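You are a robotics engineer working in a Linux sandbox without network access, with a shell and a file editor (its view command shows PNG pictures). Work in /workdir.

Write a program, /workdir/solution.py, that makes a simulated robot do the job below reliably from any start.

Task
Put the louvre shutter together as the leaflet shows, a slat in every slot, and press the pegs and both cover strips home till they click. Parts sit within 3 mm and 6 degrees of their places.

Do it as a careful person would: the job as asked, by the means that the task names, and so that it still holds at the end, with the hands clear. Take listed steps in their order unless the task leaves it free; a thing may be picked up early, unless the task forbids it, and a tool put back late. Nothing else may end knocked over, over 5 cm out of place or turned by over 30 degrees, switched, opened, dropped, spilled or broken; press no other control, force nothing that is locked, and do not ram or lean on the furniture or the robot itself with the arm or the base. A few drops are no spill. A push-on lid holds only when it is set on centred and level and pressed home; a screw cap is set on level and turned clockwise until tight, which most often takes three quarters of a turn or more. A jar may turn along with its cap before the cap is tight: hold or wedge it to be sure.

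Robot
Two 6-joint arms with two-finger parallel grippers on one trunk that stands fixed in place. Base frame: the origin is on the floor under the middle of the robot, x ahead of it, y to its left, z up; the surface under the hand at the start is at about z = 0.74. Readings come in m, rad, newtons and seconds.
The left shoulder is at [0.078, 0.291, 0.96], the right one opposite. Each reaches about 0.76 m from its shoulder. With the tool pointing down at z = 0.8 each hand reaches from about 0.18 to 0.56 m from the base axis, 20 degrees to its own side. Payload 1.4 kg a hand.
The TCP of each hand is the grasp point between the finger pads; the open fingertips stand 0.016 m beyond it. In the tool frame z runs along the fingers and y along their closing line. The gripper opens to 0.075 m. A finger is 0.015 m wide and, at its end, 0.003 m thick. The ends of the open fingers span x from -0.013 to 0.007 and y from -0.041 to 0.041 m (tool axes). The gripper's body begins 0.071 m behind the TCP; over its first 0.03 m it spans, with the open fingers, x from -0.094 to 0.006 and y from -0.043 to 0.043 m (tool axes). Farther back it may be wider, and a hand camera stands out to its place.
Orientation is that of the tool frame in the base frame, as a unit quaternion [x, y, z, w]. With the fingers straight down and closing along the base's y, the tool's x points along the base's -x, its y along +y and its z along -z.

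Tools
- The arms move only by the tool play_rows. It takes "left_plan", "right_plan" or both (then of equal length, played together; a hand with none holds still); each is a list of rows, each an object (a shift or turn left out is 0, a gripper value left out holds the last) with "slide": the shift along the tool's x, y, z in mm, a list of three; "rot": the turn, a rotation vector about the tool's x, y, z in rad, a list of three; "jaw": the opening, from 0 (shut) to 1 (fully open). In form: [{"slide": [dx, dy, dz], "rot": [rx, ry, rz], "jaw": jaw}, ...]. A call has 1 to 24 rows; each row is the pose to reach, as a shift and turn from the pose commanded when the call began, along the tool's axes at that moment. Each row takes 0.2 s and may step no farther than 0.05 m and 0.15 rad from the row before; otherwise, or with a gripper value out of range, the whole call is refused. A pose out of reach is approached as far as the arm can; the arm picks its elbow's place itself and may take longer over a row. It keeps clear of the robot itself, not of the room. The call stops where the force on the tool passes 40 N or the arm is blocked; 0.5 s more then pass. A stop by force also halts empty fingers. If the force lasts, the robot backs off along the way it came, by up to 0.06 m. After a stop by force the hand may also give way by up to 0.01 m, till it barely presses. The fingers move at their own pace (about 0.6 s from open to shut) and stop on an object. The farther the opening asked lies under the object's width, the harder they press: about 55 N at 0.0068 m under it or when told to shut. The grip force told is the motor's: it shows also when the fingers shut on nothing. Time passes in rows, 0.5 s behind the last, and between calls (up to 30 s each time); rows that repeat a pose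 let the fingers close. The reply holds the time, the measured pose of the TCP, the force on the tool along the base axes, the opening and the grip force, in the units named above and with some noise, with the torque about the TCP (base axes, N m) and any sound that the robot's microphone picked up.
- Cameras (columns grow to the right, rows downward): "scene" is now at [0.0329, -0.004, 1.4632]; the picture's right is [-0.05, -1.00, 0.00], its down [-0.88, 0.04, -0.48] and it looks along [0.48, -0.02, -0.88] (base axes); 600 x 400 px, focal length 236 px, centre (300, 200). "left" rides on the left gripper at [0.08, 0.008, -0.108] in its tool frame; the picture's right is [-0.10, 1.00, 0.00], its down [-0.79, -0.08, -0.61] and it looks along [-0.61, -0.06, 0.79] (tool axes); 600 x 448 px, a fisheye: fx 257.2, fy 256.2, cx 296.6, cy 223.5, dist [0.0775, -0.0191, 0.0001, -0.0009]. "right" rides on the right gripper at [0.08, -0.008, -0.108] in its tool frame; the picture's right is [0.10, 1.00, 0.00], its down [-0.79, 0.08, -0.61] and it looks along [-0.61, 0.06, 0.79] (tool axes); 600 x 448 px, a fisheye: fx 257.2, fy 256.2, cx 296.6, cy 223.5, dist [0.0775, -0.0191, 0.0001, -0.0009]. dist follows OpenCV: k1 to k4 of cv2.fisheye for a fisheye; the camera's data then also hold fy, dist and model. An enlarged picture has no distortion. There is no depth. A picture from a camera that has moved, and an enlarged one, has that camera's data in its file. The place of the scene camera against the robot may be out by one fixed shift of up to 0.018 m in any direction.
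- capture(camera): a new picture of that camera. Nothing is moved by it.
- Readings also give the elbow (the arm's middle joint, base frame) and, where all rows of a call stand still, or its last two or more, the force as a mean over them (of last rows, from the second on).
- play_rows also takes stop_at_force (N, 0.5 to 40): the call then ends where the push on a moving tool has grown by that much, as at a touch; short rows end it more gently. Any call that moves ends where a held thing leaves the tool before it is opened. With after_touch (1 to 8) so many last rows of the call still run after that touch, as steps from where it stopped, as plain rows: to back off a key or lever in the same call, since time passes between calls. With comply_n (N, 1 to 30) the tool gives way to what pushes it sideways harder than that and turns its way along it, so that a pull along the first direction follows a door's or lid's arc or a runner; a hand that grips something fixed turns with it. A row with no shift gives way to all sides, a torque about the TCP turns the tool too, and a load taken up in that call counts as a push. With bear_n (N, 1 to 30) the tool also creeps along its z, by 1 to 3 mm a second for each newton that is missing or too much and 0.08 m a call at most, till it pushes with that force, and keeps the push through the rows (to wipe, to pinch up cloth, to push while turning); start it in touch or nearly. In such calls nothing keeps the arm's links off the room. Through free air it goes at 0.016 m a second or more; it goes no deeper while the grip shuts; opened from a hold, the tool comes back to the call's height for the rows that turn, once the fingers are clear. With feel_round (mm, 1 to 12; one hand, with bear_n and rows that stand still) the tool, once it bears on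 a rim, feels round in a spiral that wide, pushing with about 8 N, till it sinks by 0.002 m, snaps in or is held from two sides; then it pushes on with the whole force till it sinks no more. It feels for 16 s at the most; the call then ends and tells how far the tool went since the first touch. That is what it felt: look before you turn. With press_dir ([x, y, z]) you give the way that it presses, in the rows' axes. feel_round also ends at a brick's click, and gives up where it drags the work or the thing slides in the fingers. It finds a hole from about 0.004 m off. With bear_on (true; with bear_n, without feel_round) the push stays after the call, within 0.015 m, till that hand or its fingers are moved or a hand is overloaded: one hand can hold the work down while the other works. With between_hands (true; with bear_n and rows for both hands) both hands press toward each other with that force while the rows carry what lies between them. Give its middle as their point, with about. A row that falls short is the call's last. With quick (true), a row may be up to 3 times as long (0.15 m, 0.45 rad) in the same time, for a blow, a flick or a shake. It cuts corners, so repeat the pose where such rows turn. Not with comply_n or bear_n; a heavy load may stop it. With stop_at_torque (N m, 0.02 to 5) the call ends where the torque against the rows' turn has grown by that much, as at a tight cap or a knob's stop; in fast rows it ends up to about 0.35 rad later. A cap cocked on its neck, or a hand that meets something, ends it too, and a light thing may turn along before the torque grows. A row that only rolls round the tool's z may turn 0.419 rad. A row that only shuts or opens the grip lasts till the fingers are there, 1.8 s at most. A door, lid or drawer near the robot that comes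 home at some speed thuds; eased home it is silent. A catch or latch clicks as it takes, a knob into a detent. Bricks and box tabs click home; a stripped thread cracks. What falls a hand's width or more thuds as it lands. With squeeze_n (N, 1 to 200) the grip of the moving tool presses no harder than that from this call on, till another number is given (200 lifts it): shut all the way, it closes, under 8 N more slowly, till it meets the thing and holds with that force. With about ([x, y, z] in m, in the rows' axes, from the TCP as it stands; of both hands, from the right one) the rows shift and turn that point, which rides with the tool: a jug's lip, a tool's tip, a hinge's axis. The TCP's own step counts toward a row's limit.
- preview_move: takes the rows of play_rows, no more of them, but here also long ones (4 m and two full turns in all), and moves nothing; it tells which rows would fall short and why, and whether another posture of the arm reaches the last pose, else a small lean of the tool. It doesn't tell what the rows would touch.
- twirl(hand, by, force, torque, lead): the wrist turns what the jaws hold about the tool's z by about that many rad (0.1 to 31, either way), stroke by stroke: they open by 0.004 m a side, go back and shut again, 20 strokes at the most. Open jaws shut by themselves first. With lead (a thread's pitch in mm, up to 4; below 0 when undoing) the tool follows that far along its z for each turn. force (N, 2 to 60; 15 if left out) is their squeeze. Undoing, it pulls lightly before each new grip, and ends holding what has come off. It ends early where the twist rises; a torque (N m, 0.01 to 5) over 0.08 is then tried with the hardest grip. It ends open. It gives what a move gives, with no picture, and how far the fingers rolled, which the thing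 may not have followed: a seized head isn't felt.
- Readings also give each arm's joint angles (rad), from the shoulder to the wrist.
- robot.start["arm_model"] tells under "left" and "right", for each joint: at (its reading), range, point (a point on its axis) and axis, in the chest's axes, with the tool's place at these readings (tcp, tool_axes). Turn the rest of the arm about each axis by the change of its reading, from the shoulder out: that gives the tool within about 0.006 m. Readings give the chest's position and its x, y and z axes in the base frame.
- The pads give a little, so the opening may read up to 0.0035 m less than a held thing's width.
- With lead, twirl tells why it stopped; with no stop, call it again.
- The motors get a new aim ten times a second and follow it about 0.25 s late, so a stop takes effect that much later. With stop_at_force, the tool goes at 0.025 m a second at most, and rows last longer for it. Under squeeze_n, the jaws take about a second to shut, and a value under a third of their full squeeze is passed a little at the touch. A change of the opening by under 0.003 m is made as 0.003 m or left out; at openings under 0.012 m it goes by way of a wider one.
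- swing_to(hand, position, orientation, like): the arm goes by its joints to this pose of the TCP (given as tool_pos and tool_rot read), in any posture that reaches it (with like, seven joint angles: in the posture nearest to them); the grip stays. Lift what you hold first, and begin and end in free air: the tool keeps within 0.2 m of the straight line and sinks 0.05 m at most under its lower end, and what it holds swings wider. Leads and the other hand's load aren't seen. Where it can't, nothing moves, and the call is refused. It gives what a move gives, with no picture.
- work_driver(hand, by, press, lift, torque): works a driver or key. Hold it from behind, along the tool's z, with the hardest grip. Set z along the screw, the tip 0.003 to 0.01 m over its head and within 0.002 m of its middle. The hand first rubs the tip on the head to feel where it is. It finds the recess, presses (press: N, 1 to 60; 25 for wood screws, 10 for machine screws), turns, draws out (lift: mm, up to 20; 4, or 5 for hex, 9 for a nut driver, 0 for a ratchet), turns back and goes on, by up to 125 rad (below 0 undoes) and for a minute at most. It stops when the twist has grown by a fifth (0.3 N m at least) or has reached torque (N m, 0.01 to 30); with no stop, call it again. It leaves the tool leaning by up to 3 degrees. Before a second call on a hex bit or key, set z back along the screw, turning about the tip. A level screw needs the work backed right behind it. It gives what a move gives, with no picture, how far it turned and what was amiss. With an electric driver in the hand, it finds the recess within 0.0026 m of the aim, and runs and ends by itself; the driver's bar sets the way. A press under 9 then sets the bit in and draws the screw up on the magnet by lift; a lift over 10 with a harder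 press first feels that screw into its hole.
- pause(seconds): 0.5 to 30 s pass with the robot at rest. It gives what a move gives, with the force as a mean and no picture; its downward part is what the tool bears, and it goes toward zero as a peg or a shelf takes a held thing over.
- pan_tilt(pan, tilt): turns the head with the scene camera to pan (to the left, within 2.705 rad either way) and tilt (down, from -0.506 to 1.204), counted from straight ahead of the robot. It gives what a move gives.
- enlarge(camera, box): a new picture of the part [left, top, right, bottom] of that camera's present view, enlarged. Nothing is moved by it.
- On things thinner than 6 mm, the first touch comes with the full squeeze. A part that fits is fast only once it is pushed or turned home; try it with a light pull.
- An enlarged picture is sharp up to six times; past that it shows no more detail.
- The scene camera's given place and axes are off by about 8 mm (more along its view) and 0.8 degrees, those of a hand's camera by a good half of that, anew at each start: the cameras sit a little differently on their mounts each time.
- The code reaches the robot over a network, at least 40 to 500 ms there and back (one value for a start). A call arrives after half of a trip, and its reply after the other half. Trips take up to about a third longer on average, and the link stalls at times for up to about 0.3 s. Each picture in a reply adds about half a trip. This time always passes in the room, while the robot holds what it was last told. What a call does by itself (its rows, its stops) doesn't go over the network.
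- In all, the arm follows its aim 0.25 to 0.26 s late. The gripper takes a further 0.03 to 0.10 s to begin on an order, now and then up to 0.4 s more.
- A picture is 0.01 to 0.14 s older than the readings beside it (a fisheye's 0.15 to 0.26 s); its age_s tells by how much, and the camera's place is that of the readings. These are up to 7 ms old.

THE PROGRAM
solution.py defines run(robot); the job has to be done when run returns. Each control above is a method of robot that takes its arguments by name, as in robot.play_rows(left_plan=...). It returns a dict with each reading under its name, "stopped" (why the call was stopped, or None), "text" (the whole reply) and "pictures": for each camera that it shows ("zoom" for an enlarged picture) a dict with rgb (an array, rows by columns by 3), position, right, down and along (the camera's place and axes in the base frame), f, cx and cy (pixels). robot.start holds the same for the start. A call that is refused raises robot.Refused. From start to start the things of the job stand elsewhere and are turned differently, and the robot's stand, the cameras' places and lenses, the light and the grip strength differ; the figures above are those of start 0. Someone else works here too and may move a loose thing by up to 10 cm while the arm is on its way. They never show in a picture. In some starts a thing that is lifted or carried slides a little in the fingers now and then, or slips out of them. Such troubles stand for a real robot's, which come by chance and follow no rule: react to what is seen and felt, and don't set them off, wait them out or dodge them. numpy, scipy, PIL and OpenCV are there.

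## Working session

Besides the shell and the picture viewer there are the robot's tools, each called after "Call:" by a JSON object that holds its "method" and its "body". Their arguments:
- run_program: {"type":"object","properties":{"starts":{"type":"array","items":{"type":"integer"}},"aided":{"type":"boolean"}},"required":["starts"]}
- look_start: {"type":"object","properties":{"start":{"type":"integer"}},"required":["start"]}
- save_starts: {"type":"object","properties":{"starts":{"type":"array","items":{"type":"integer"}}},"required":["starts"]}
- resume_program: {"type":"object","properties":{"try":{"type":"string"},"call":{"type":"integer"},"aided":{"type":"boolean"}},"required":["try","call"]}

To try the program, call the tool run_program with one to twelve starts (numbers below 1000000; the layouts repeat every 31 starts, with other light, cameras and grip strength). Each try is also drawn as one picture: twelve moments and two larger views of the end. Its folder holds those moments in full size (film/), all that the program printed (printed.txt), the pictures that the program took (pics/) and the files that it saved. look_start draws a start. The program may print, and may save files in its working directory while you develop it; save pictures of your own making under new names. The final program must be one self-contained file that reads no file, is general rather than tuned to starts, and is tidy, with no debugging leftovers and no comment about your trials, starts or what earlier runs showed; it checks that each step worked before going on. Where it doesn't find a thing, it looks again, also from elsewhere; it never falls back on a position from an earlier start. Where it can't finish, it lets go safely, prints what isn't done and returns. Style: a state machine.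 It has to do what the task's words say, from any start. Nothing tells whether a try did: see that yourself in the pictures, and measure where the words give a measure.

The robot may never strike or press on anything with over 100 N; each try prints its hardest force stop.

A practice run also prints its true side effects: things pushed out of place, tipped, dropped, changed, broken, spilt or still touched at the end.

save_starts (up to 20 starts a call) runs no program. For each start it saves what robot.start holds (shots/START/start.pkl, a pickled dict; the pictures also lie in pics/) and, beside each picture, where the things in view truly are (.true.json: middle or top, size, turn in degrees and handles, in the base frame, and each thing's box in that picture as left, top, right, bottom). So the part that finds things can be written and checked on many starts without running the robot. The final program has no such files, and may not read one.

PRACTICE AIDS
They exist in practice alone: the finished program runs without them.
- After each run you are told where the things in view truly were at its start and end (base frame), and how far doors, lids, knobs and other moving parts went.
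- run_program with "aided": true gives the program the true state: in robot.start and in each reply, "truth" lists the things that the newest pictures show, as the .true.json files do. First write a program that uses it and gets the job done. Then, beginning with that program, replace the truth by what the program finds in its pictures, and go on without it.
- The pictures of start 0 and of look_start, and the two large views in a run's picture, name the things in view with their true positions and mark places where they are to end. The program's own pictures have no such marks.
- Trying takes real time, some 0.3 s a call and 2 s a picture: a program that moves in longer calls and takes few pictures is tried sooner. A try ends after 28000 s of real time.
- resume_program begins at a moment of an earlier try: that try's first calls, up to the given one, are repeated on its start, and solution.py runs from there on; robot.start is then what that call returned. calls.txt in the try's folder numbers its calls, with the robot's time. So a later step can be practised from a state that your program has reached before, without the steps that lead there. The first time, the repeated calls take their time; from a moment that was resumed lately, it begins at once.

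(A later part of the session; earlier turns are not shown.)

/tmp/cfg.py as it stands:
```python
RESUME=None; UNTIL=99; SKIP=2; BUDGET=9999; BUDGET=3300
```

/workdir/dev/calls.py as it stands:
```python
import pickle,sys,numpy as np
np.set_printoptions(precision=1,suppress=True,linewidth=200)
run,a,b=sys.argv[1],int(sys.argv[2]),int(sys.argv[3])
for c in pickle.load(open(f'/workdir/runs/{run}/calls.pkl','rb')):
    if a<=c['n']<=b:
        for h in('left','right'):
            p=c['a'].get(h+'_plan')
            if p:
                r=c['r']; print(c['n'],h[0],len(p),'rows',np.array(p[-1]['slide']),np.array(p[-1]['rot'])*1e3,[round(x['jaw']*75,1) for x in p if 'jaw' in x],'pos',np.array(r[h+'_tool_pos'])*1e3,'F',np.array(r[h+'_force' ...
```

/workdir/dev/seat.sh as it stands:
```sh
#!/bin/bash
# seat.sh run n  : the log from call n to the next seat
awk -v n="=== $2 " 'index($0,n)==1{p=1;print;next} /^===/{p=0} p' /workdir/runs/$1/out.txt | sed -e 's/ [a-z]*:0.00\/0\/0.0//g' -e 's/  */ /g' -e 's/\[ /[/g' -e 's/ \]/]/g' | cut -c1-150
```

```bash
cd /workdir && dev/seat.sh 034_start11 332; python3 dev/calls.py 034_start11 333 350; dev/seat.sh 034_start12 211 | grep -v "look" | cut -c1-120
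```

```text
=== 332 t=712.7 wall=1534 seat 6 left stile mend 2.0 roll 0.0 taken [30. 0. 8.] lean [-0.48 0.]
335 l look stile:0.94/230/2.3 rail:0.99/30/0.1 rail:0.60/61/0.0
337 l look stile:0.92/220/1.9
338 l at grasp [0.5 0. 0.3 2.5 -3.2 2.] F [-0.7 2.3 0.7] w 48.6
brace 0.8 [-0.5 4.8 32.]
341 r look stile:0.88/282/0.9 stile:0.90/196/2.2 rail:0.00/8/0.0 rail:0.89/65/0.3
[344] SHORT ['arm can: row 5 (row 5: the arm would meet the other arm; short by 0.005 m and 0.017 rad)']
344 r braced [-1. 2.2 -1.3 1.7 -5.7 3.1] F [0.6 -1.5 15.2] w 0.0
[345] SHORT ['rm can: row 1 (row 1: the arm would meet the other arm; short by 0.008 m and 0.017 rad)']
Setback: the left hand was stopped on its way
[348] SHORT ['rm can: row 2 (row 2: the arm would meet the other arm; short by 0.007 m and 0.0 rad)']
Setback: the left hand was stopped on its way
SKIPPED peg
333 r 15 rows [-130.1 -284.5 -149.2] [ -79.6 -153.7 -327.7] [] pos [ 130.5 -408.   994.8] F [0.2 0.1 0.5] w 0.0 
334 l 19 rows [-255.9 -333.6  215.2] [ 476.9 -405.9 1405.3] [48.0] pos [476.  -28.5 827.1] F [-1.   1.  -0.4] w 48.6 
336 l 6 rows [13.6  7.2 24.2] [-13.6  -2.   -1.8] [] pos [485. -30. 802.] F [-0.6  0.6  0.9] w 48.6 
338 l 7 rows [ 2.2 -1.9 31.5] [ 2.7 -0.2 -0.6] [] pos [487.1 -45.3 773.1] F [-0.7  2.3  0.7] w 48.6 
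339 l 3 rows [0. 0. 0.] [0. 0. 0.] [0.0] pos [488.9 -45.7 773.4] F [-1.1  0.7  1. ] w 35.7 
340 r 20 rows [181.6 336.2 160. ] [ 82.  147.2 -71.7] [0.0] pos [ 331.  -101.8  807.3] F [-0.3 -0.7 -0.5] w 0.0 
342 r 4 rows [ 6.6  8.2 17.7] [-27.9  24.1  -2.7] [] pos [336.6 -92.7 790.9] F [ 0.1 -0.1  0. ] w 0.0 
343 r 4 rows [ 1.1 -0.4  8.5] [ 0.7  3.4 -0.8] [] pos [336.1 -90.9 786.4] F [-0.9 -2.5  3.2] w 0.0 
344 r 9 rows [-14.8 -37.4  40.5] [155.5 -95.3  -6.3] [] pos [335.8 -92.2 785.8] F [ 0.6 -1.5 15.2] w 0.0 
345 l 3 rows [ 1.3 -9.2 -1.6] [23.6  6.4 -6.5] [] pos [488.9 -45.8 773.3] F [-0.1  0.3 -0.1] w 35.7 
346 l 2 rows [0. 0. 0.] [0. 0. 0.] [] pos [488.9 -45.8 773.3] F [0.  1.  0.3] w 35.7 
347 l 3 rows [0. 0. 0.] [0. 0. 0.] [48.0] pos [489.4 -46.4 773.1] F [-0.4 -0.9  0.7] w 47.9 
348 l 6 rows [  5.2  -1.1 -34.5] [10.8 18.3 -8.4] [] pos [483.6 -37.9 771. ] F [ 3.8 -2.  -1.7] w 47.9 
349 r 4 rows [ -0.5  21.4 -33.9] [-103.3   37.7   13.9] [] pos [338.5 -91.8 787.6] F [ 0.6  0.8 -0.5] w 0.0 
350 r 5 rows [  1.8  -4.1 -23.4] [-1.9  7.5 -6.5] [] pos [334.5 -92.5 810.2] F [-0.2 -1.4 -0.2] w 0.0 
=== 211 t=437.0 wall=1019 seat 4 right peg insert 1.0 roll 0 taken [-0.5 0. 28.5] lean [0. 0.]
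217 r at grasp [1.1 -0.3 -0.6 -2.7 3.9 3.8] F [0.2 0. 0.5] w 20.0
swung? 0.61 0.6
224 r ready [-0.5 1.9 -1.8 0. 0. -5.3] F [0. -0.4 0.6] w 6.5
226 r ready [-0.3 1. -2.1 0. 0. 0.] F [-0.7 -0.4 0.] w 6.5
227 r slide 0.0 1 27.1 [1.3 0.8 0. 0. 0. 0.] F [1.1 1. 6.1] w 6.5
228 r slide 1.1 1 27.2 [1.2 0.5 0. 0. 0. 0.] F [-0.5 -0.1 4.3] w 6.5
230 r slide 2.3 5 27.2 [1.9 1. 0. -0. 7.2 0.] F [0.8 1. 2.3] w 6.5
232 r slide 3.5 5 26.9 [-0.6 0.8 -0. 0. 3.3 0.] F [0.9 0.3 2.8] w 6.5
234 r slide 4.0 5 27.0 [-0.5 0.5 -0. 0. 3.6 0.] F [0.6 1. 3.2] w 6.5
238 r ready [-1.6 3.1 -0. -3.5 -0. -0.] F [-1. -1.1 0.9] w 6.5
240 r ready [-1.6 2.4 -0.8 -2.9 -0. -0.] F [0.1 -0.8 -0.3] w 6.5
242 r ready [-1.4 1.9 -0.9 -1. -0. -0.] F [0. 0.6 -0.5] w 6.5
243 r slide 0.0 1 26.9 [-0.2 -0.4 -0. 0. 0. 0.] F [0.8 0.9 4.8] w 6.5
244 r slide 1.1 1 27.0 [-0.4 -0.4 -0. 0. 0. 0.] F [0.8 0.8 5.1] w 6.5
246 r slide 2.3 5 27.1 [-0.1 -0.5 -0. -0. 0.1 -0.] F [1.1 1.6 2.9] w 6.5
248 r slide 3.5 5 26.9 [0.1 -0.1 0. -0. 2. -0.] F [1.4 1.4 3.7] w 6.5
250 r slide 4.0 5 27.1 [0. -0.1 0. 0. 2.9 -0.] F [1.1 1.3 4.1] w 6.5
swung? 0.63 0.67
swung? 0.0 0.0
257 r ready [-2.3 1.9 -1.3 0. 0. 0.] F [0.1 0.1 -0.1] w 6.5
259 r ready [-2.9 2.7 0.4 0. 0. 0.] F [-0.6 -0.1 0.4] w 6.5
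261 r ready [-2.2 2.1 -0.9 0. 0. 0.] F [-0.1 0.1 0.1] w 6.5
262 r slide 0.0 1 27.0 [-0.5 0.1 -0. 0. 0. 0.] F [0.1 1.3 5.8] w 6.5
263 r slide 1.2 1 27.1 [-0.5 0.1 -0. 0. 0. 0.] F [-1.3 -0.1 5.5] w 6.5
265 r slide 2.4 5 27.0 [-0.6 -0.1 -0. 0. 0. 0.] F [0.7 1.4 3.1] w 6.5
267 r slide 3.6 5 27.1 [-0.2 -0.5 -0. 0. 0. 0.] F [0.5 1. 4.3] w 6.5
269 r slide 4.0 5 27.3 [0.1 -0.4 0. 0. 0. 0.] F [-0.2 -0.7 3.8] w 6.5
swung? 0.61 0.66
swung? 0.0 0.0
276 r ready [-2.7 2. -0. 0. 0. -3.2] F [-0.9 -0.9 0.7] w 6.5
278 r ready [-1.8 1.7 -1.2 0.1 0. -4.6] F [-1.2 -0.6 0.7] w 6.5
280 r ready [-1. 2.5 -1.1 0. 0. 0.] F [0. 0.6 0.6] w 6.5
281 r slide 0.0 1 27.2 [0.2 0.5 0. 0. 0. 0.] F [0.2 0.9 4.3] w 6.5
282 r slide 1.2 1 27.3 [0.6 0.7 0. 0. 0. 0.] F [0.4 0.1 6.1] w 6.5
284 r slide 2.4 5 27.2 [1. 0.5 0. 0. 0. 0.] F [0.8 1.4 2.3] w 6.5
286 r slide 3.6 5 27.2 [-0. 0.1 -0. 0. 0. 0.] F [-0.5 0.4 3.7] w 6.5
288 r slide 4.0 5 16.0 [-4. 3.3 0. -10.4 -0. -0.1] F [0.2 1.3 1.7] w 6.5
289 r slide 0.0 1 16.1 [-1.3 1.3 -0. -7.9 -0. -0.1] F [-0.8 1.5 6.9] w 6.5
291 r slide 2.1 5 16.1 [-1.4 0.9 -0. -3.9 -0.3 -0.] F [0. 1.8 3.2] w 6.5
293 r slide 3.3 5 16.0 [-1.5 0.2 -0. 0. -0.3 -2.1] F [0.5 0.2 5.5] w 6.5
295 r slide 4.5 5 16.3 [-1.5 0.2 -0. 0. 0. -2.2] F [0.9 0.8 6.3] w 6.5
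297 r slide 5.0 5 16.2 [-0.6 0.5 -0. 0. 0. 0.] F [0.5 1.3 5.5] w 6.5
298 r pressed 16 16.3 [0.2 1. -16.3 -2.5 0. -6.7] F [-0.8 0. 18.5] w 6.5
299 r pressed 21 16.2 [0.6 1.4 -16.1 -4.4 0.5 -2.6] F [-0.5 -0.4 22.] w 6.5
300 r pressed 25 14.2 [0.8 3.6 -14.1 -15.8 1.9 -0.2] F [-0.8 -0.6 26.8] w 6.5
301 r pressed 29 5.0 [0.2 4.9 -5. -24.9 3.3 -0.4] F [0.2 -1.3 27.9] w 6.5
 seated peg 5.0 [0.3 -0.2 15.7 0.1 0.3 0.1]
 inspect peg 15.7 0.1 0 0
312 l tamped 16 17.8 [0.9 -3. -17.8 14.3 4.1 -0.6] F [-0.1 -0.4 17.9] w 0.0
313 l tamped 21 16.9 [1.3 -3.3 -16.9 15.6 7. -0.8] F [0.5 -0.7 22.3] w 0.0
314 l tamped 25 16.1 [1.6 -3.1 -16.1 10.7 9.1 -3.7] F [0.6 -1.1 26.] w 0.0
315 l tamped 29 12.1 [1.9 -3.1 -12. 9.3 12.1 -6.] F [-0.4 -1.1 28.4] w 0.0
316 l tamped 33 11.6 [2.3 -3.7 -11.6 12. 12.8 -5.3] F [0.1 -0.3 34.3] w 0.0
 to go 19.6
 inspect peg 19.6 0.3 0 1
324 l tamped 16 4.6 [-1.2 3.7 -4.6 -21.4 -8.4 -3.3] F [0.6 -1.7 12.6] w 0.0
[325] SOUND snap
325 l tamped 21 0.4 [-0.1 4.2 -0.4 -19.3 -4.1 0.4] F [-1.2 0.9 21.5] w 0.0
 to go -1.6
```

```bash
cd /workdir; ls; wc -l src/*.py; cat mk.sh; ls dev; ls runs | tail -30
```

```text
__pycache__
dev
lay.py
mk.sh
mont.py
pics
runs
shots
solution.py
src
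src_033
src_034
src_ctx8
start0
   181 src/a_geom.py
   249 src/b_parts.py
   298 src/c_vision.py
    96 src/d_search.py
   178 src/e_hand.py
   221 src/f_cell.py
   138 src/g_survey.py
   379 src/h_plan.py
   468 src/i_work.py
   156 src/j_job.py
  2364 total
#!/bin/bash
# ./mk.sh            -> final;  ./mk.sh 'CFG' [scripts] -> dev
cd /workdir
if [ -z "$1" ]; then cat src/*.py | grep -v '#dbg$' > solution.py
else echo "RESUME=None; UNTIL=99; SKIP=2; BUDGET=9999; $1" > /tmp/cfg.py; shift; cat src/*.py /tmp/cfg.py dev/hooks.py "$@" > solution.py; fi
python3 -m py_compile solution.py && python3 -m pyflakes solution.py 2>/dev/null | head
base0.py
bl1.py
bl2.py
bl3.py
c1.py
c2.py
calls.py
e1.py
e2.py
e3.py
e4.py
e5.py
e6.py
e7.py
f1.py
fr1.py
fr2.py
fr3.py
fr4.py
g1.py
g2.py
gap.py
ho1.py
hooks.py
j0.py
k0.py
lay2.py
lib.py
m1.py
m2.py
m3.py
mock.py
ov.py
p0.py
pv1.py
q1.py
replay.py
s1.py
s2.py
seat.sh
show.py
sl1.py
sl2.py
st1.py
st2.py
st3.py
sum.py
t1.py
t10.py
t11.py
t12.py
t13.py
t2.py
t20.py
t21.py
t22.py
t3.py
t30.py
t31.py
t32.py
t4.py
t5.py
t6.py
t7.py
t8.py
t9.py
t_ik.py
vis0.py
wr1.py
x1.py
029_start6
029_start7
029_start8
030_start3
030_start8
031_start3
032_start0
032_start1
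032_start19
032_start2
032_start4
032_start5
032_start6
032_start7
033_start10
033_start5
033_start7
033_start9
034_start1
034_start10
034_start11
034_start12
034_start13
034_start14
034_start15
034_start16
034_start17
034_start18
034_start19
034_start6
```

```bash
cd /workdir; cat src/a_geom.py src/b_parts.py src/c_vision.py
```

```text
"""Puts the louvre shutter together: frame, pegs, slats and cover strips.

One Gaussian belief holds the errors of both arms and all cameras and the poses of all parts.
Edge fits of the parts' models to pictures keep it up to date, and a state machine (Job) works
through the leaflet's steps, looking before and after each of them.
"""
import collections
import itertools
import re

import cv2
import numpy as np
from scipy.spatial import ConvexHull
from scipy.spatial.transform import Rotation

MM = 0.001
TABLE = 0.74
EX, EY, EZ = np.eye(3)


class Setback(Exception):
    """A step did not go as planned; the state machine looks again and starts it anew."""


# ---------------------------------------------------------------- poses

def rot(vector):
    return cv2.Rodrigues(np.asarray(vector, float))[0]


def rotvec(T):
    return cv2.Rodrigues(np.ascontiguousarray(T[:3, :3]))[0].ravel()


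def pose(R, p=(0, 0, 0)):
    T = np.eye(4)
    T[:3, :3], T[:3, 3] = R, p
    return T


def shift(x=0.0, y=0.0, z=0.0):
    return pose(np.eye(3), (x, y, z))


def turn(x=0.0, y=0.0, z=0.0):
    return pose(rot((x, y, z)))


def flat(x, y, z, yaw):
    return pose(rot((0, 0, yaw)), (x, y, z))


def yaw_of(T):
    return np.arctan2(T[1, 0] - T[0, 1], T[0, 0] + T[1, 1])


QUARTER_TURNS = np.array([pose(R.round()) for R in Rotation.create_group('O').as_matrix()])


def squared(T):
    """The pose at T's place whose axes lie along those of the parent, as near to T's own as may be."""
    return shift(*T[:3, 3]) @ QUARTER_TURNS[(QUARTER_TURNS * T).sum((1, 2)).argmax()]


def inv(T):
    return pose(T[:3, :3].T, -T[:3, :3].T @ T[:3, 3])


def apply(T, points):
    return np.asarray(points, float) @ T[:3, :3].T + T[:3, 3]


def from_twist(d):
    return pose(rot(d[3:]), d[:3])


def twist(A, B):
    """The shift and turn from pose A to pose B, in A's axes."""
    D = inv(A) @ B
    return np.r_[D[:3, 3], rotvec(D)]


def between(A, B, share):
    return A @ from_twist(share * twist(A, B))


def adjoint(T):
    R, p = T[:3, :3], T[:3, 3]
    A = np.zeros((6, 6))
    A[:3, :3] = A[3:, 3:] = R
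    A[:3, 3:] = np.array([[0, -p[2], p[1]], [p[2], 0, -p[0]], [-p[1], p[0], 0]]) @ R
    return A


def norm(v):
    return np.linalg.norm(v, axis=-1)


def unit(v):
    return v / (norm(v)[..., None] + 1e-12)


def wrap(angle):
    return (angle + np.pi) % (2 * np.pi) - np.pi


# ---------------------------------------------------------------- arm kinematics

SIDE = {'left': 1, 'right': -1}
DOWN = pose(np.diag([-1.0, 1.0, -1.0]))
JOINT_MIN = np.array([-2.583, -1.536, 0.035, -1.536, 0.035, -2.059])
JOINT_MAX = np.array([3.019, 2.059, 3.054, 1.536, 3.107, 2.059])
STIFFNESS = np.array([80.0, 80.0, 80.0, 10.0, 10.0, 10.0])
UPPER_ARM, FOREARM, FOREARM_BEND = 0.264, np.hypot(0.245, 0.06), np.arctan2(0.06, 0.245)
WRIST, TOOL_LENGTH, TOOL_OFFSET = 0.074, 0.1663, 0.044
LINK_MASSES = ((1, 1.4, (0, 0, 0.13)), (2, 1.0, (0.12, 0, 0.05)), (3, 0.45, (0, 0, -0.04)),
               (4, 0.4, (0, 0, -0.01)), (6, 0.7, (-0.04, 0, -0.1)))


def arm_base(side):
    return np.array([0.06, 0.3 * side, 0.96])


def chain(side, q):
    """The poses of the six links and of the tool."""
    steps = (pose(rot((0, 0, -side * q[0])), arm_base(side)),
             pose(rot((0, q[1], 0)), (0.02, 0, 0)),
             pose(rot((0, q[2] - np.pi / 2, 0)), (0, 0, UPPER_ARM)),
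             pose(rot((0, q[3] - np.pi / 2, 0)), (0.245, 0, 0.06)),
             pose(rot((side * (q[4] - np.pi / 2), 0, 0)), (0, 0, -WRIST)),
             turn(z=side * q[5]),
             shift(-TOOL_OFFSET, 0, -TOOL_LENGTH) @ DOWN)
    return list(itertools.accumulate(steps, np.matmul))


def forward(side, q):
    return chain(side, q)[-1]


def joint_twists(side, links, point=(0, 0, 0)):
    """6 x 6: the speed of `point` and the turn of the tool for each joint."""
    local = (-side * EZ, EY, EY, EY, side * EX, side * EZ)
    axes = np.array([T[:3, :3] @ a for T, a in zip(links, local)])
    arms = np.asarray(point) - np.array([T[:3, 3] for T in links[:6]])
    return np.c_[np.cross(axes, arms), axes].T


def gravity_torques(side, links):
    torques = np.zeros(6)
    for link, mass, centre in LINK_MASSES:
        lift = joint_twists(side, links, apply(links[link], centre))[2]
        torques[:link + 1] -= 9.81 * mass * lift[:link + 1]
    return torques


def inverse(side, T):
    """Joint angles for tool poses (..., 4, 4); NaN where the arm is too short."""
    x, z = T[..., :3, 0], T[..., :3, 2]
    w = T[..., :3, 3] - TOOL_OFFSET * x - TOOL_LENGTH * z - arm_base(side)
    azimuth = np.arctan2(w[..., 1], w[..., 0])
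    c, s = np.cos(azimuth), np.sin(azimuth)
    roll = np.arcsin(np.clip(c * z[..., 1] - s * z[..., 0], -1, 1))
    pitch = np.arctan2(-(c * z[..., 0] + s * z[..., 1]), -z[..., 2])
    r = np.hypot(w[..., 0], w[..., 1]) - 0.02 + WRIST * np.sin(pitch)
    h = w[..., 2] + WRIST * np.cos(pitch)
    cosine = (r * r + h * h - UPPER_ARM ** 2 - FOREARM ** 2) / (2 * UPPER_ARM * FOREARM)
    bend = np.arccos(np.where(np.abs(cosine) <= 1, cosine, np.nan))
    q1 = np.arctan2(r, h) - np.arctan2(FOREARM * np.sin(bend), UPPER_ARM + FOREARM * np.cos(bend))
    q2 = bend + FOREARM_BEND
    out, across = -(c * x[..., 0] + s * x[..., 1]), s * x[..., 0] - c * x[..., 1]
    ahead = np.cos(pitch) * out + np.sin(pitch) * x[..., 2]
    up = np.sin(pitch) * out - np.cos(pitch) * x[..., 2]
    spin = np.arctan2(np.cos(roll) * across + np.sin(roll) * up, ahead)
    return np.stack([-side * azimuth, q1, q2, pitch + np.pi - q1 - q2,
                     np.pi / 2 + side * roll, side * spin], -1)


def leeway(q):
    """How far joint angles are from their limits and from a stretched elbow; below 0 if out of reach."""
    room = np.minimum(q - JOINT_MIN, JOINT_MAX - q).min(-1)
    return np.nan_to_num(np.minimum(room, (q[..., 2] - FOREARM_BEND) / 3), nan=-1.0)


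# ---------------------------------------------------------------- models of the parts

SLOT_X = -87.57 * MM + 25 * MM * np.arange(9)
SLOT_SLANT = np.radians(40)
RAIL_X, STILE_Y, PEG_Y, PIN_X, PIN_Y = 137 * MM, 78 * MM, 74 * MM, 85 * MM, 73 * MM
OPENING, FINGERTIP = 75 * MM, 16 * MM
LIGHT_ON_DARK, PALE_ON_DARK, DARK_ON_LIGHT = (1.0, -0.5, 0.0), (0.6, 0.1, 0.0), (0.0, -1.0, 0.0)


def corners(low, high):
    return np.array(list(itertools.product(*zip(low, high))), float)


def block(half, chamfer=0.0, centre=(0, 0, 0)):
    """The corners of a box, with all its edges chamfered."""
    half = np.asarray(half, float)
    sizes = [half - chamfer * (1 - axis) for axis in np.eye(3)] if chamfer else [half]
    return np.vstack([corners(-size, size) for size in sizes]) + centre


def rod(rings, centre=(0, 0, 0), sides=16):
    """The corners of an upright round rod, from (radius, height) pairs."""
    angles = np.arange(sides) * 2 * np.pi / sides
    return np.array([(r * np.cos(a), r * np.sin(a), z) for r, z in rings for a in angles]) + centre


class Shape:
    """Convex pieces that hide things, and points on the edges that a camera sees.

    An edge point has a place, a tangent, a direction into its face, that face's normal and the
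    normal of the face beyond the edge.
    """

    def __init__(self, half, colour=LIGHT_ON_DARK, step=3 * MM):
        self.half, self.colour, self.step = np.asarray(half, float), np.float32(colour), step
        self.pieces, self.vertices, self.edges = [], np.zeros((0, 3)), np.zeros((0, 5, 3))

    def rim(self):
        """Points round the middle of the shape's box."""
        along = np.linspace(-self.half[0], self.half[0], 2 + int(self.half[0] / (14 * MM)))
        return np.array([(x, y, 0) for x in along for y in (-self.half[1], self.half[1])])

    def hull(self):
        """Points along the long edges of the shape's box."""
        return np.vstack([self.rim() + side * self.half[2] * EZ for side in (-1, 1)])

    def add_edge(self, a, b, face, beyond):
        a, b = np.asarray(a, float), np.asarray(b, float)
        length, tangent = norm(b - a), unit(b - a)
        inward = np.cross(face, tangent)
        inward *= -np.sign(inward @ beyond)
        count, margin = max(3, round(length / self.step)), min(MM, length / 8)
        places = margin + (np.arange(count) + 0.5) / count * (length - 2 * margin)
        rows = [(a + s * tangent, tangent, inward, face, beyond) for s in places]
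        self.edges = np.concatenate([self.edges, rows])

    def add_piece(self, points, edges=True, shortest=2.5 * MM):
        hull = ConvexHull(points)
        self.pieces.append(np.unique(hull.equations.round(7) + 0.0, axis=0))
        self.vertices = np.vstack([self.vertices, points[hull.vertices]])
        for i, neighbours in enumerate(hull.neighbors if edges else ()):
            for k, j in enumerate(neighbours):
                a, b = points[np.delete(hull.simplices[i], k)]
                face, beyond = hull.equations[i, :3], hull.equations[j, :3]
                if face @ beyond < 0.999 and norm(b - a) > shortest:
                    self.add_edge(a, b, face, beyond)
        return self

    def add_hole(self, centre, radius):
        out = rod([(1, 0)], sides=12)
        rows = [(centre + radius * u, np.cross(EZ, u), u, EZ, -u) for u in out]
        self.edges = np.concatenate([self.edges, rows])

    def drop_edges(self, unwanted):
        self.edges = self.edges[~unwanted(*(self.edges[:, 0].T / MM))]


def stile_shape(side):
    """The slots face -side along y and run down toward -x."""
    shape = Shape(np.array([155, 18, 16]) * MM)
    shape.add_piece(block(shape.half))
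    shape.drop_edges(lambda x, y, z: (z > 15.9) & (y * side < -17.9)
                     & (np.abs(x[:, None] - SLOT_X / MM).min(1) < 5.4))
    top, mouth, back, width = 16 * MM, -18 * MM * side, -10 * MM * side, 4.4 * MM
    for x in SLOT_X:
        shape.add_edge((x - width, back, top), (x + width, back, top), EZ, -side * EY)
        for s in (-1, 1):
            shape.add_edge((x + s * width, mouth, top), (x + s * width, back, top), EZ, -s * EX)
    for s in (-1, 1):
        shape.add_hole((s * RAIL_X, (PEG_Y - STILE_Y) * side, top), 4.2 * MM)
        shape.add_hole((s * PIN_X, (PIN_Y - STILE_Y) * side, top), 3.25 * MM)
    return shape


def rail_shape():
    """Its length lies along x."""
    shape = Shape(np.array([86, 18, 16]) * MM)
    shape.add_piece(block(np.array([60, 18, 16]) * MM))
    for s in (-1, 1):
        tenon = np.vstack([block(np.array([12, 12, 5]) * MM, centre=(s * 72 * MM, 0, 0)),
                           block(np.array([13, 10, 3]) * MM, centre=(s * 73 * MM, 0, 0))])
        shape.add_piece(tenon, shortest=4 * MM)
        shape.add_hole((s * PEG_Y, 0, 5 * MM), 4.3 * MM)
    shape.drop_edges(lambda x, y, z: (np.abs(np.abs(x) - 60) < 0.1) & (np.abs(y) < 12.1) & (np.abs(z) < 5.1))
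    return shape


def slat_shape():
    """Its length lies along x and its thickness along y."""
    shape = Shape(np.array([67, 3, 16]) * MM, PALE_ON_DARK)
    return shape.add_piece(block(shape.half, 1.5 * MM), shortest=1.5 * MM)


def peg_shape():
    shape = Shape(np.array([4, 4, 20.5]) * MM, DARK_ON_LIGHT, 2 * MM)
    rings = np.array([(2.5, -20.5), (4, -16.5), (4, 20.5)]) * MM
    return shape.add_piece(rod(rings), shortest=MM)


def strip_shape():
    shape = Shape(np.array([117, 13, 5]) * MM, (1.0, -0.7, 0.0))
    return shape.add_piece(block(shape.half, 0.9 * MM))


def stand_shape(half, solid=False):
    shape = Shape(np.array(half) * MM, (1.0, -1.0, 0.0))
    return shape.add_piece(block(shape.half)) if solid else shape


FINGER_FRONT = 6 * MM
FINGER_LEVELS = np.array([(16, -4.9, 1.7), (12, -9.2, 2.4), (0, -19.4, 4.5), (-11.5, -26.4, 6.6),
                          (-20, -32, 9.9), (-40, -44, 18.5), (-66, -58, 24)]) * MM  # z, rear x, thickness


def finger_shape(side):
    """Its pad lies in the plane y = 0 and faces -side; the other axes are the tool's."""
    shape = Shape(np.zeros(3))
    for levels in (FINGER_LEVELS[:4], FINGER_LEVELS[3:]):
        shape.add_piece(np.array([(x, side * y, z) for z, rear, thick in levels
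                                  for x in (FINGER_FRONT, rear) for y in (0, thick)]), edges=False)
    return shape


def open_jaws_shape():
    """The outline of the fully open fingers, as their own camera sees it."""
    shape = Shape(np.zeros(3), DARK_ON_LIGHT, 0.7 * MM)
    for s in (-1, 1):
        pad = s * OPENING / 2
        outer = [(FINGER_FRONT, pad + s * thick, z) for z, _, thick in FINGER_LEVELS[:6]]
        rear = [(x, pad, z) for z, x, _ in FINGER_LEVELS[:5]]
        shape.add_edge((FINGER_FRONT, pad, FINGERTIP), rear[0], -s * EY, EZ)
        for line, face, beyond in ((outer, EX, s * EY), (rear, -s * EY, -EX)):
            for a, b in zip(line, line[1:]):
                shape.add_edge(a, b, face, beyond)
    return shape


def palm_shape():
    shape = Shape(np.zeros(3))
    shape.add_piece(corners((-0.094, -0.05, -0.11), (0.01, 0.05, -0.064)), edges=False)
    shape.add_piece(corners((0.0, -0.022, -0.14), (0.11, 0.022, -0.1)), edges=False)
    return shape.add_piece(corners((-0.085, -0.04, -0.2), (0.0, 0.04, -0.11)), edges=False)


def link_shapes():
    """Rough boxes round the upper arm, the forearm and the wrist, by the number of their link."""
    boxes = {1: ((-0.04, -0.05, -0.04), (0.04, 0.05, 0.3)), 2: ((-0.04, -0.05, -0.04), (0.28, 0.05, 0.1)),
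             3: ((-0.04, -0.05, -0.11), (0.08, 0.05, 0.04))}
    return {link: Shape(np.zeros(3)).add_piece(corners(*box), edges=False) for link, box in boxes.items()}


def hand_spheres():
    """Spheres round a hand, with a margin: centre, radius, and the side of the finger that carries it."""
    fingers = [(x, s * thick, z, 1.5 * MM, s) for z, rear, thick in FINGER_LEVELS[[0, 2, 4, 5]]
               for x in np.linspace(rear, FINGER_FRONT, 3) for s in (-1, 1)]
    palm = [(x, y, -0.088, 0.027, 0) for x in (-0.077, -0.011) for y in (-0.028, 0.028)]
    rest = [(0.085, 0, -0.118, 0.028, 0), (0.04, 0, -0.125, 0.02, 0),
            (-0.044, 0, -0.115, 0.05, 0), (-0.044, 0, -0.175, 0.055, 0)]
    return np.array(fingers + palm + rest)


def box_distance(points, T, half):
    d = np.abs((points - T[:3, 3]) @ T[:3, :3]) - half
    return norm(np.maximum(d, 0)) + np.minimum(d.max(-1), 0)


# ---------------------------------------------------------------- ways to hold the parts

HALF_TURN = turn(z=np.pi)
SPHERES = hand_spheres()
Grasp = collections.namedtuple('Grasp', 'turn taken held opening roll')


class Grasps:
    """Tool poses on a part: as the fingers close (`taken`) and once the pads have squared it up (`held`).

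    `turns` are the part's symmetries.
    """

    def __init__(self, shape, rows, turns):
        body = SPHERES[SPHERES[:, 4] == 0]
        rows = [row for row in rows
                if (box_distance(apply(row[0], body[:, :3]), np.eye(4), shape.half) > body[:, 3]).all()]
        self.taken, self.held, self.opening, self.roll, self.cost = map(np.array, zip(*rows))
        self.turns = np.array(turns)

    def pick(self, costs):
        """The cheapest grasp by costs (turns, grasps)."""
< truncated lines 392-425 >
...trip_grasps(shape):
    """A strip is best held where one of its ends lies just below the camera."""
    costs = {-60: 0, -45: 0.1, -80: 0.5, -30: 0.6, 0: 2.5, 30: 3, 60: 3.5}
    rows = [(tip_grasp(x * MM, -2.5 * MM, pitch),) * 2 + (38 * MM, 0, cost + 2 * pitch * pitch)
            for x, cost in costs.items() for pitch in (0, -0.2, 0.2, -0.35, -0.5, -0.62)]
    return Grasps(shape, rows, [np.eye(4), HALF_TURN])


# ---------------------------------------------------------------- the belief

class Belief:
    """A joint Gaussian over the errors of all its members (arms, cameras, parts)."""

    def __init__(self):
        self.cov, self.members = np.zeros((0, 0)), []

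    def enrol(self, member, sigma):
        member.at = slice(len(self.cov), len(self.cov) + len(sigma))
        self.cov = np.pad(self.cov, (0, len(sigma)))
        self.members.append(member)
        self.widen(member.at, sigma)

    def widen(self, at, sigma, keep=1.0):
        """Keeps a share of what is known of some errors and adds new doubt to them."""
        keep = np.broadcast_to(keep, len(sigma))
        self.cov[at] *= keep[:, None]
        self.cov[:, at] *= keep
        self.cov[at, at] += np.diag(np.square(sigma))

    def update(self, H, residual):
        """A Kalman update with measurements of unit variance."""
        gain = np.linalg.solve(H @ self.cov @ H.T + np.eye(len(H)), H @ self.cov).T
        error = gain @ residual
        self.cov = self.cov - gain @ H @ self.cov
        self.cov = (self.cov + self.cov.T) / 2
        for member in self.members:
            member.correct(error[member.at])


class Body:
    """Something rigid, with an uncertain pose on its parent (None: the room)."""

    def __init__(self, belief, T, sigma, parent=None, shape=None, name=''):
        self.belief, self.T, self.parent, self.shape, self.name = belief, T.copy(), parent, shape, name
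        belief.enrol(self, sigma)

    def world(self):
        return self.T if self.parent is None else self.parent.world() @ self.T

    def jacobian(self):
        J = np.zeros((6, len(self.belief.cov))) if self.parent is None else self.parent.jacobian()
        J[:, self.at] += adjoint(self.world())
        return J

    def correct(self, error):
        self.T = self.T @ from_twist(error)

    def put(self, parent, T, sigma):
        self.parent, self.T = parent, T.copy()
        self.belief.widen(self.at, sigma, 0.0)

    def doubt(self, sigma, pivot=np.eye(4)):
        """Allows for its having moved along and about the axes of a pose on it."""
        self.belief.cov[self.at, self.at] += adjoint(pivot) * np.square(sigma) @ adjoint(pivot).T


def on_plane(distance, angle):
    """The doubt about something that lies flat."""
    return np.array([distance, distance, 0.1 * MM, 0.001, 0.001, angle])


class ArmModel:
    """Where a tool truly is, given the joint readings.

    The errors are the arm's seat, joint offsets, sag under gravity and slack that changes as it moves.
    """
    SEAT, OFFSET, SAG, SLACK = (slice(6 * i, 6 * i + 6) for i in range(4))
    SLACK_SIGMA = np.array([1.3, 1.0, 1.0, 2.5, 2.2, 2.5]) * MM

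    def __init__(self, belief, side, q):
        self.belief, self.side, self.error = belief, side, np.zeros(24)
        self.error[self.SAG] = np.array([0, 0.7, 1.5, 3.5, 0.5, 0]) * MM
        sigma = np.r_[15, 15, 10, 12, 12, 15, 15, 15, 20, 35, 25, 25, 0, 0.6, 1, 3, 3, 0] * MM
        belief.enrol(self, np.r_[sigma, self.SLACK_SIGMA])
        self.q = q
        self.read(q)

    def read(self, q):
        keep = np.exp(-np.abs(q - self.q) / np.array([0.04, 0.2, 0.2, 0.15, 0.1, 0.1]))
        self.error[self.SLACK] *= keep
        self.belief.widen(slice(self.at.stop - 6, self.at.stop), self.SLACK_SIGMA * np.sqrt(1 - keep ** 2), keep)
        self.q, self.load = q, gravity_torques(self.side, chain(self.side, q))
        self.correct(0.0)

    def seat(self):
        return shift(*arm_base(self.side)) @ from_twist(self.error[self.SEAT]) @ shift(*-arm_base(self.side))

    def bias(self, load):
        return self.error[self.OFFSET] + self.error[self.SAG] * load + self.error[self.SLACK]

    def correct(self, error):
        self.error += error
        self.links = self.seat() @ np.array(chain(self.side, self.q + self.bias(self.load)))

    def world(self):
        return self.links[-1]

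    def jacobian(self):
        J, joints = np.zeros((6, len(self.belief.cov))), joint_twists(self.side, self.links)
        J[:, self.at] = np.c_[adjoint(shift(*arm_base(self.side))), joints, joints * self.load, joints]
        return J

    def pose_at(self, q):
        return self.seat() @ forward(self.side, q + self.bias(self.load))

    def rough_joints(self, T):
        """The readings that go with true tool poses (..., 4, 4), with the sag as it is now."""
        return inverse(self.side, inv(self.seat()) @ T) - self.bias(self.load)

    def joints_for(self, T):
        q = inverse(self.side, inv(self.seat()) @ T)
        if np.isnan(q).any():
            raise Setback('a pose is out of reach')
        return q - self.bias(gravity_torques(self.side, chain(self.side, q - self.bias(self.load))))


# ---------------------------------------------------------------- pictures

def camera_pose(picture):
    U, _, V = np.linalg.svd(np.c_[picture['right'], picture['down'], picture['along']])
    return pose(U @ V, picture['position'])


def sample(image, pixels):
    pixels = np.asarray(pixels, np.float32)
    return cv2.remap(image, pixels[..., 0], pixels[..., 1], cv2.INTER_LINEAR, borderMode=cv2.BORDER_REPLICATE)


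class View:
    """A picture and the camera that took it."""

    def __init__(self, picture, camera):
        self.camera, self.rgb = camera, np.float32(picture['rgb'])
        self.size = np.array(self.rgb.shape[1::-1])
        self.focal = np.array([picture['f'], picture.get('fy', picture['f'])])
        self.centre = np.array([picture['cx'], picture['cy']]) - 0.5
        self.dist = picture['dist'] if picture.get('model') == 'fisheye' else None
        self.level = max(np.percentile(self.rgb[::4, ::4, 1], 70), 40) / 120

    def lens(self, points):
        """Pixels of points given in the camera's axes."""
        if self.dist is None:
            return self.centre + self.focal * points[..., :2] / np.maximum(points[..., 2:], MM)
        radius = norm(points[..., :2])
        angle = np.arctan2(radius, points[..., 2])
        bent = angle * np.polyval(np.r_[self.dist[::-1], 1], angle ** 2)
        return self.centre + self.focal * points[..., :2] * (bent / np.maximum(radius, 1e-9))[..., None]

    def project(self, points):
        return self.lens(apply(inv(self.camera.world()), points))

    def shows(self, pixels, margin=4):
        inside = ((pixels > margin) & (pixels < self.size - 1 - margin)).all(-1)
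        return inside if self.dist is None else inside & (norm(pixels - self.centre) < 1.08 * self.focal[0])

    def channel(self, colour, blur):
        return cv2.GaussianBlur(self.rgb @ colour / np.float32(self.level), (0, 0), blur)


def first_hit(eye, rays, shape, T, grow=0.0):
    """How far rays go till they enter a shape; infinite where they miss it."""
    eye, rays = apply(inv(T), eye), rays @ T[:3, :3]
    nearest = np.full(len(rays), np.inf)
    for planes in shape.pieces:
        slope = rays @ planes[:, :3].T
        reach = (grow - planes[:, 3] - planes[:, :3] @ eye) / np.where(np.abs(slope) < 1e-9, 1e-9, slope)
        enter = np.where(slope <= -1e-9, reach, -np.inf).max(1)
        leave = np.where(slope > -1e-9, reach, np.inf).min(1)
        nearest = np.where((enter < leave) & (enter > 0), np.minimum(nearest, enter), nearest)
    return nearest


class Fit:
    """The pose of a body that lays its edges on those of a picture."""
    FLOOR = np.array([0.15, 0.15, 0.15, 1.5, 1.5, 1.5]) * MM
    CONTRAST = 6.0

    def __init__(self, view, body, others):
        self.view, self.body = view, body
        self.start = inv(view.camera.world()) @ body.world()
        self.H = adjoint(inv(body.world())) @ (body.jacobian() - view.camera.jacobian())
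        self.cov = self.H @ body.belief.cov @ self.H.T + np.diag(self.FLOOR ** 2) / 100
        self.others = [(shape, inv(body.world()) @ T, grow, alike) for shape, T, grow, alike in others]
        self.image = view.channel(body.shape.colour, 0.6)
        self.offset, self.info, self.score, self.count = np.zeros(6), np.zeros((6, 6)), 0.0, 0
        self.edges = self.visible_edges(self.offset)

    def visible_edges(self, offset):
        shape, T = self.body.shape, self.start @ from_twist(offset)
        eye, up = inv(T)[:3, 3], self.body.world()[2, :3]
        place, _, _, face, beyond = shape.edges.transpose(1, 0, 2)
        rays = unit(place - eye)
        outline = (rays * beyond).sum(1) > 0.0
        lit = ((face - beyond) @ up > 0.6) & (self.body.name not in ('peg', 'strip'))
        seen = apply(T, place)
        edges = shape.edges[((rays * face).sum(1) < -0.02) & (outline | lit) & (seen[:, 2] > 0)
                            & self.view.shows(self.view.lens(seen))]
        place, tangent, inward = edges[:, :3].transpose(1, 0, 2)
        rays, distance = unit(place - eye), norm(place - eye)
        outward = unit(np.cross(rays, tangent))
        outward *= -np.sign((outward * inward).sum(1))[:, None]
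        past = unit(rays + outward * 2 / self.view.focal[0])
        keep = first_hit(eye, rays, shape, np.eye(4)) > distance - 2 * MM
        for other, U, grow, alike in self.others:
            keep &= first_hit(eye, rays, other, U, grow) > distance + grow
            if alike:
                keep &= np.isinf(first_hit(eye, past, other, U))
        return edges[keep]

    def project(self, offset):
        """Pixels of the edge points, their normals toward the face, and their change with the offset."""
        T = self.start @ from_twist(offset)
        place, tangent, inward = self.edges[:, :3].transpose(1, 0, 2)
        pixels = self.view.lens(apply(T, place))
        G = np.stack([self.view.lens(apply(T, place + 1e-5 * e)) - pixels for e in np.eye(3)], -1) / 1e-5
        normals = unit(np.einsum('nij,nj->ni', G, tangent)) @ [[0, 1], [-1, 0]]
        normals *= np.sign(np.einsum('ni,nij,nj->n', normals, G, inward))[:, None]
        return pixels, normals, np.concatenate([G, np.cross(place[:, None], G)], -1)

    def guesses(self, count=3):
        """Likely offsets, from scoring many draws on ever sharper pictures."""
        pixels, normals, J = (a[::len(self.edges) // 150 + 1] for a in self.project(np.zeros(6)))
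        values, vectors = np.linalg.eigh(self.cov)
        root = vectors * np.sqrt(np.maximum(values, 0))
        moves = (J @ root).reshape(-1, 6)
        values, vectors = np.linalg.eigh(moves.T @ moves / len(pixels))
        root, moves, spread = root @ vectors, moves @ vectors, np.sqrt(np.maximum(values, 1e-9))
        if spread.max() < 1.2:
            return [np.zeros(6)]
        random = np.random.default_rng(0)
        best, jitter = np.zeros((1, 6)), np.full(6, 1.4)
        for blur in np.geomspace(max(spread.max() / 5, 1.5), 1.2, 4):
            image = self.view.channel(self.body.shape.colour, blur)
            slopes = np.dstack(np.gradient(image)[::-1]) * np.float32(blur * 2.5 / 25)
            draws = np.vstack([best, best[np.arange(2500) % len(best)] + random.normal(size=(2500, 6)) * jitter])
            seen = sample(slopes, pixels + (draws @ moves.T).reshape(len(draws), -1, 2))
            merit = np.tanh((seen * normals).sum(-1)).mean(1) - 0.004 * (draws ** 2).sum(1)
            draws, best = draws[np.argsort(-merit)[:600]], []
            while len(draws) and len(best) < 12:
                best.append(draws[0])
                draws = draws[norm((draws - draws[0]) * spread) > 1.5 * blur]
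            best, jitter = np.array(best), np.minimum(0.8 * blur / spread, 0.8)
        return list(best[:count] @ root.T)

    def measure(self, pixels, normals, reach):
        """How far along the normals the picture's edges lie, and how strong they are."""
        steps = np.arange(-reach - 1.5, reach + 1.51, 0.5)
        line = pixels[:, None] + steps[:, None] * normals[:, None]
        along = normals[:, None] @ [[0, 1], [-1, 0]]
        profile = sum(sample(self.image, line + k * along) for k in (-1, 0, 1)) / 3
        slope, steps, rows = profile[:, 4:] - profile[:, :-4], steps[2:-2], np.arange(len(pixels))
        peak = (slope[:, 1:-1] >= slope[:, :-2]) & (slope[:, 1:-1] > slope[:, 2:])
        j = 1 + np.argmax(peak * slope[:, 1:-1] * np.exp(-0.5 * (steps[1:-1] / reach) ** 2), 1)
        a, b, c = slope[rows, j - 1], slope[rows, j], slope[rows, j + 1]
        where = steps[j] + 0.25 * np.clip((a - c) / np.minimum(a - 2 * b + c, -1e-6), -2, 2)
        return where, np.where(peak[rows, j - 1] & (b > self.CONTRAST), b, 0.0)

    def refine(self, offset):
        """Fits the offset, along with how much too fat the picture shows the body."""
        prior, fat = np.linalg.inv(self.cov), 0.0
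        self.edges = self.visible_edges(offset)
        if len(self.edges) < 8:
            return 0.0, offset, np.zeros((6, 6)), np.zeros(6), self.edges
        coarse = max(1.0, 0.3 * MM * self.view.focal[0] / norm(self.start[:3, 3]))
        for reach in np.array([4, 3, 2, 2]) * coarse:
            pixels, normals, J = self.project(offset)
            J = np.einsum('ni,nij->nj', normals, J)
            where, strength = self.measure(pixels, normals, reach)
            target = where + J @ offset
            for _ in range(3):
                miss = target - J @ offset - fat
                weight = np.minimum(strength / 20, 1) / (1 + (2.5 * miss / reach) ** 2) ** 2 * (3 / reach) ** 2
                share = weight / (weight.sum() + 4 / coarse ** 2)
                spare = (J - share @ J).T * weight
                info, pull = spare @ J, spare @ target
                offset = np.linalg.solve(info + prior, pull)
                fat = np.clip(share @ (target - J @ offset), -coarse, coarse)
        agree = (strength > 0) * np.exp(-0.5 * ((target - J @ offset - fat / 2) / (0.8 * coarse)) ** 2)
        return agree.mean() - 0.002 * offset @ prior @ offset, offset, info, pull, self.edges

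    def solve(self):
        if len(self.edges) >= 8:
            results = [self.refine(guess) for guess in self.guesses()]
            self.score, self.offset, self.info, self.pull, self.edges = max(results, key=lambda r: r[0])
            self.count = len(self.edges)
        return self

    def accept(self):
        """Tells the belief what was seen, allowing for small errors that all edge points share."""
        soften = np.linalg.inv(np.eye(6) + self.info * self.FLOOR ** 2)
        info, pull = soften @ self.info, soften @ self.pull
        values, vectors = np.linalg.eigh((info + info.T) / 2)
        root, vectors = np.sqrt(values[values > 1]), vectors[:, values > 1]
        self.body.belief.update((vectors * root).T @ self.H, vectors.T @ pull / root)
```

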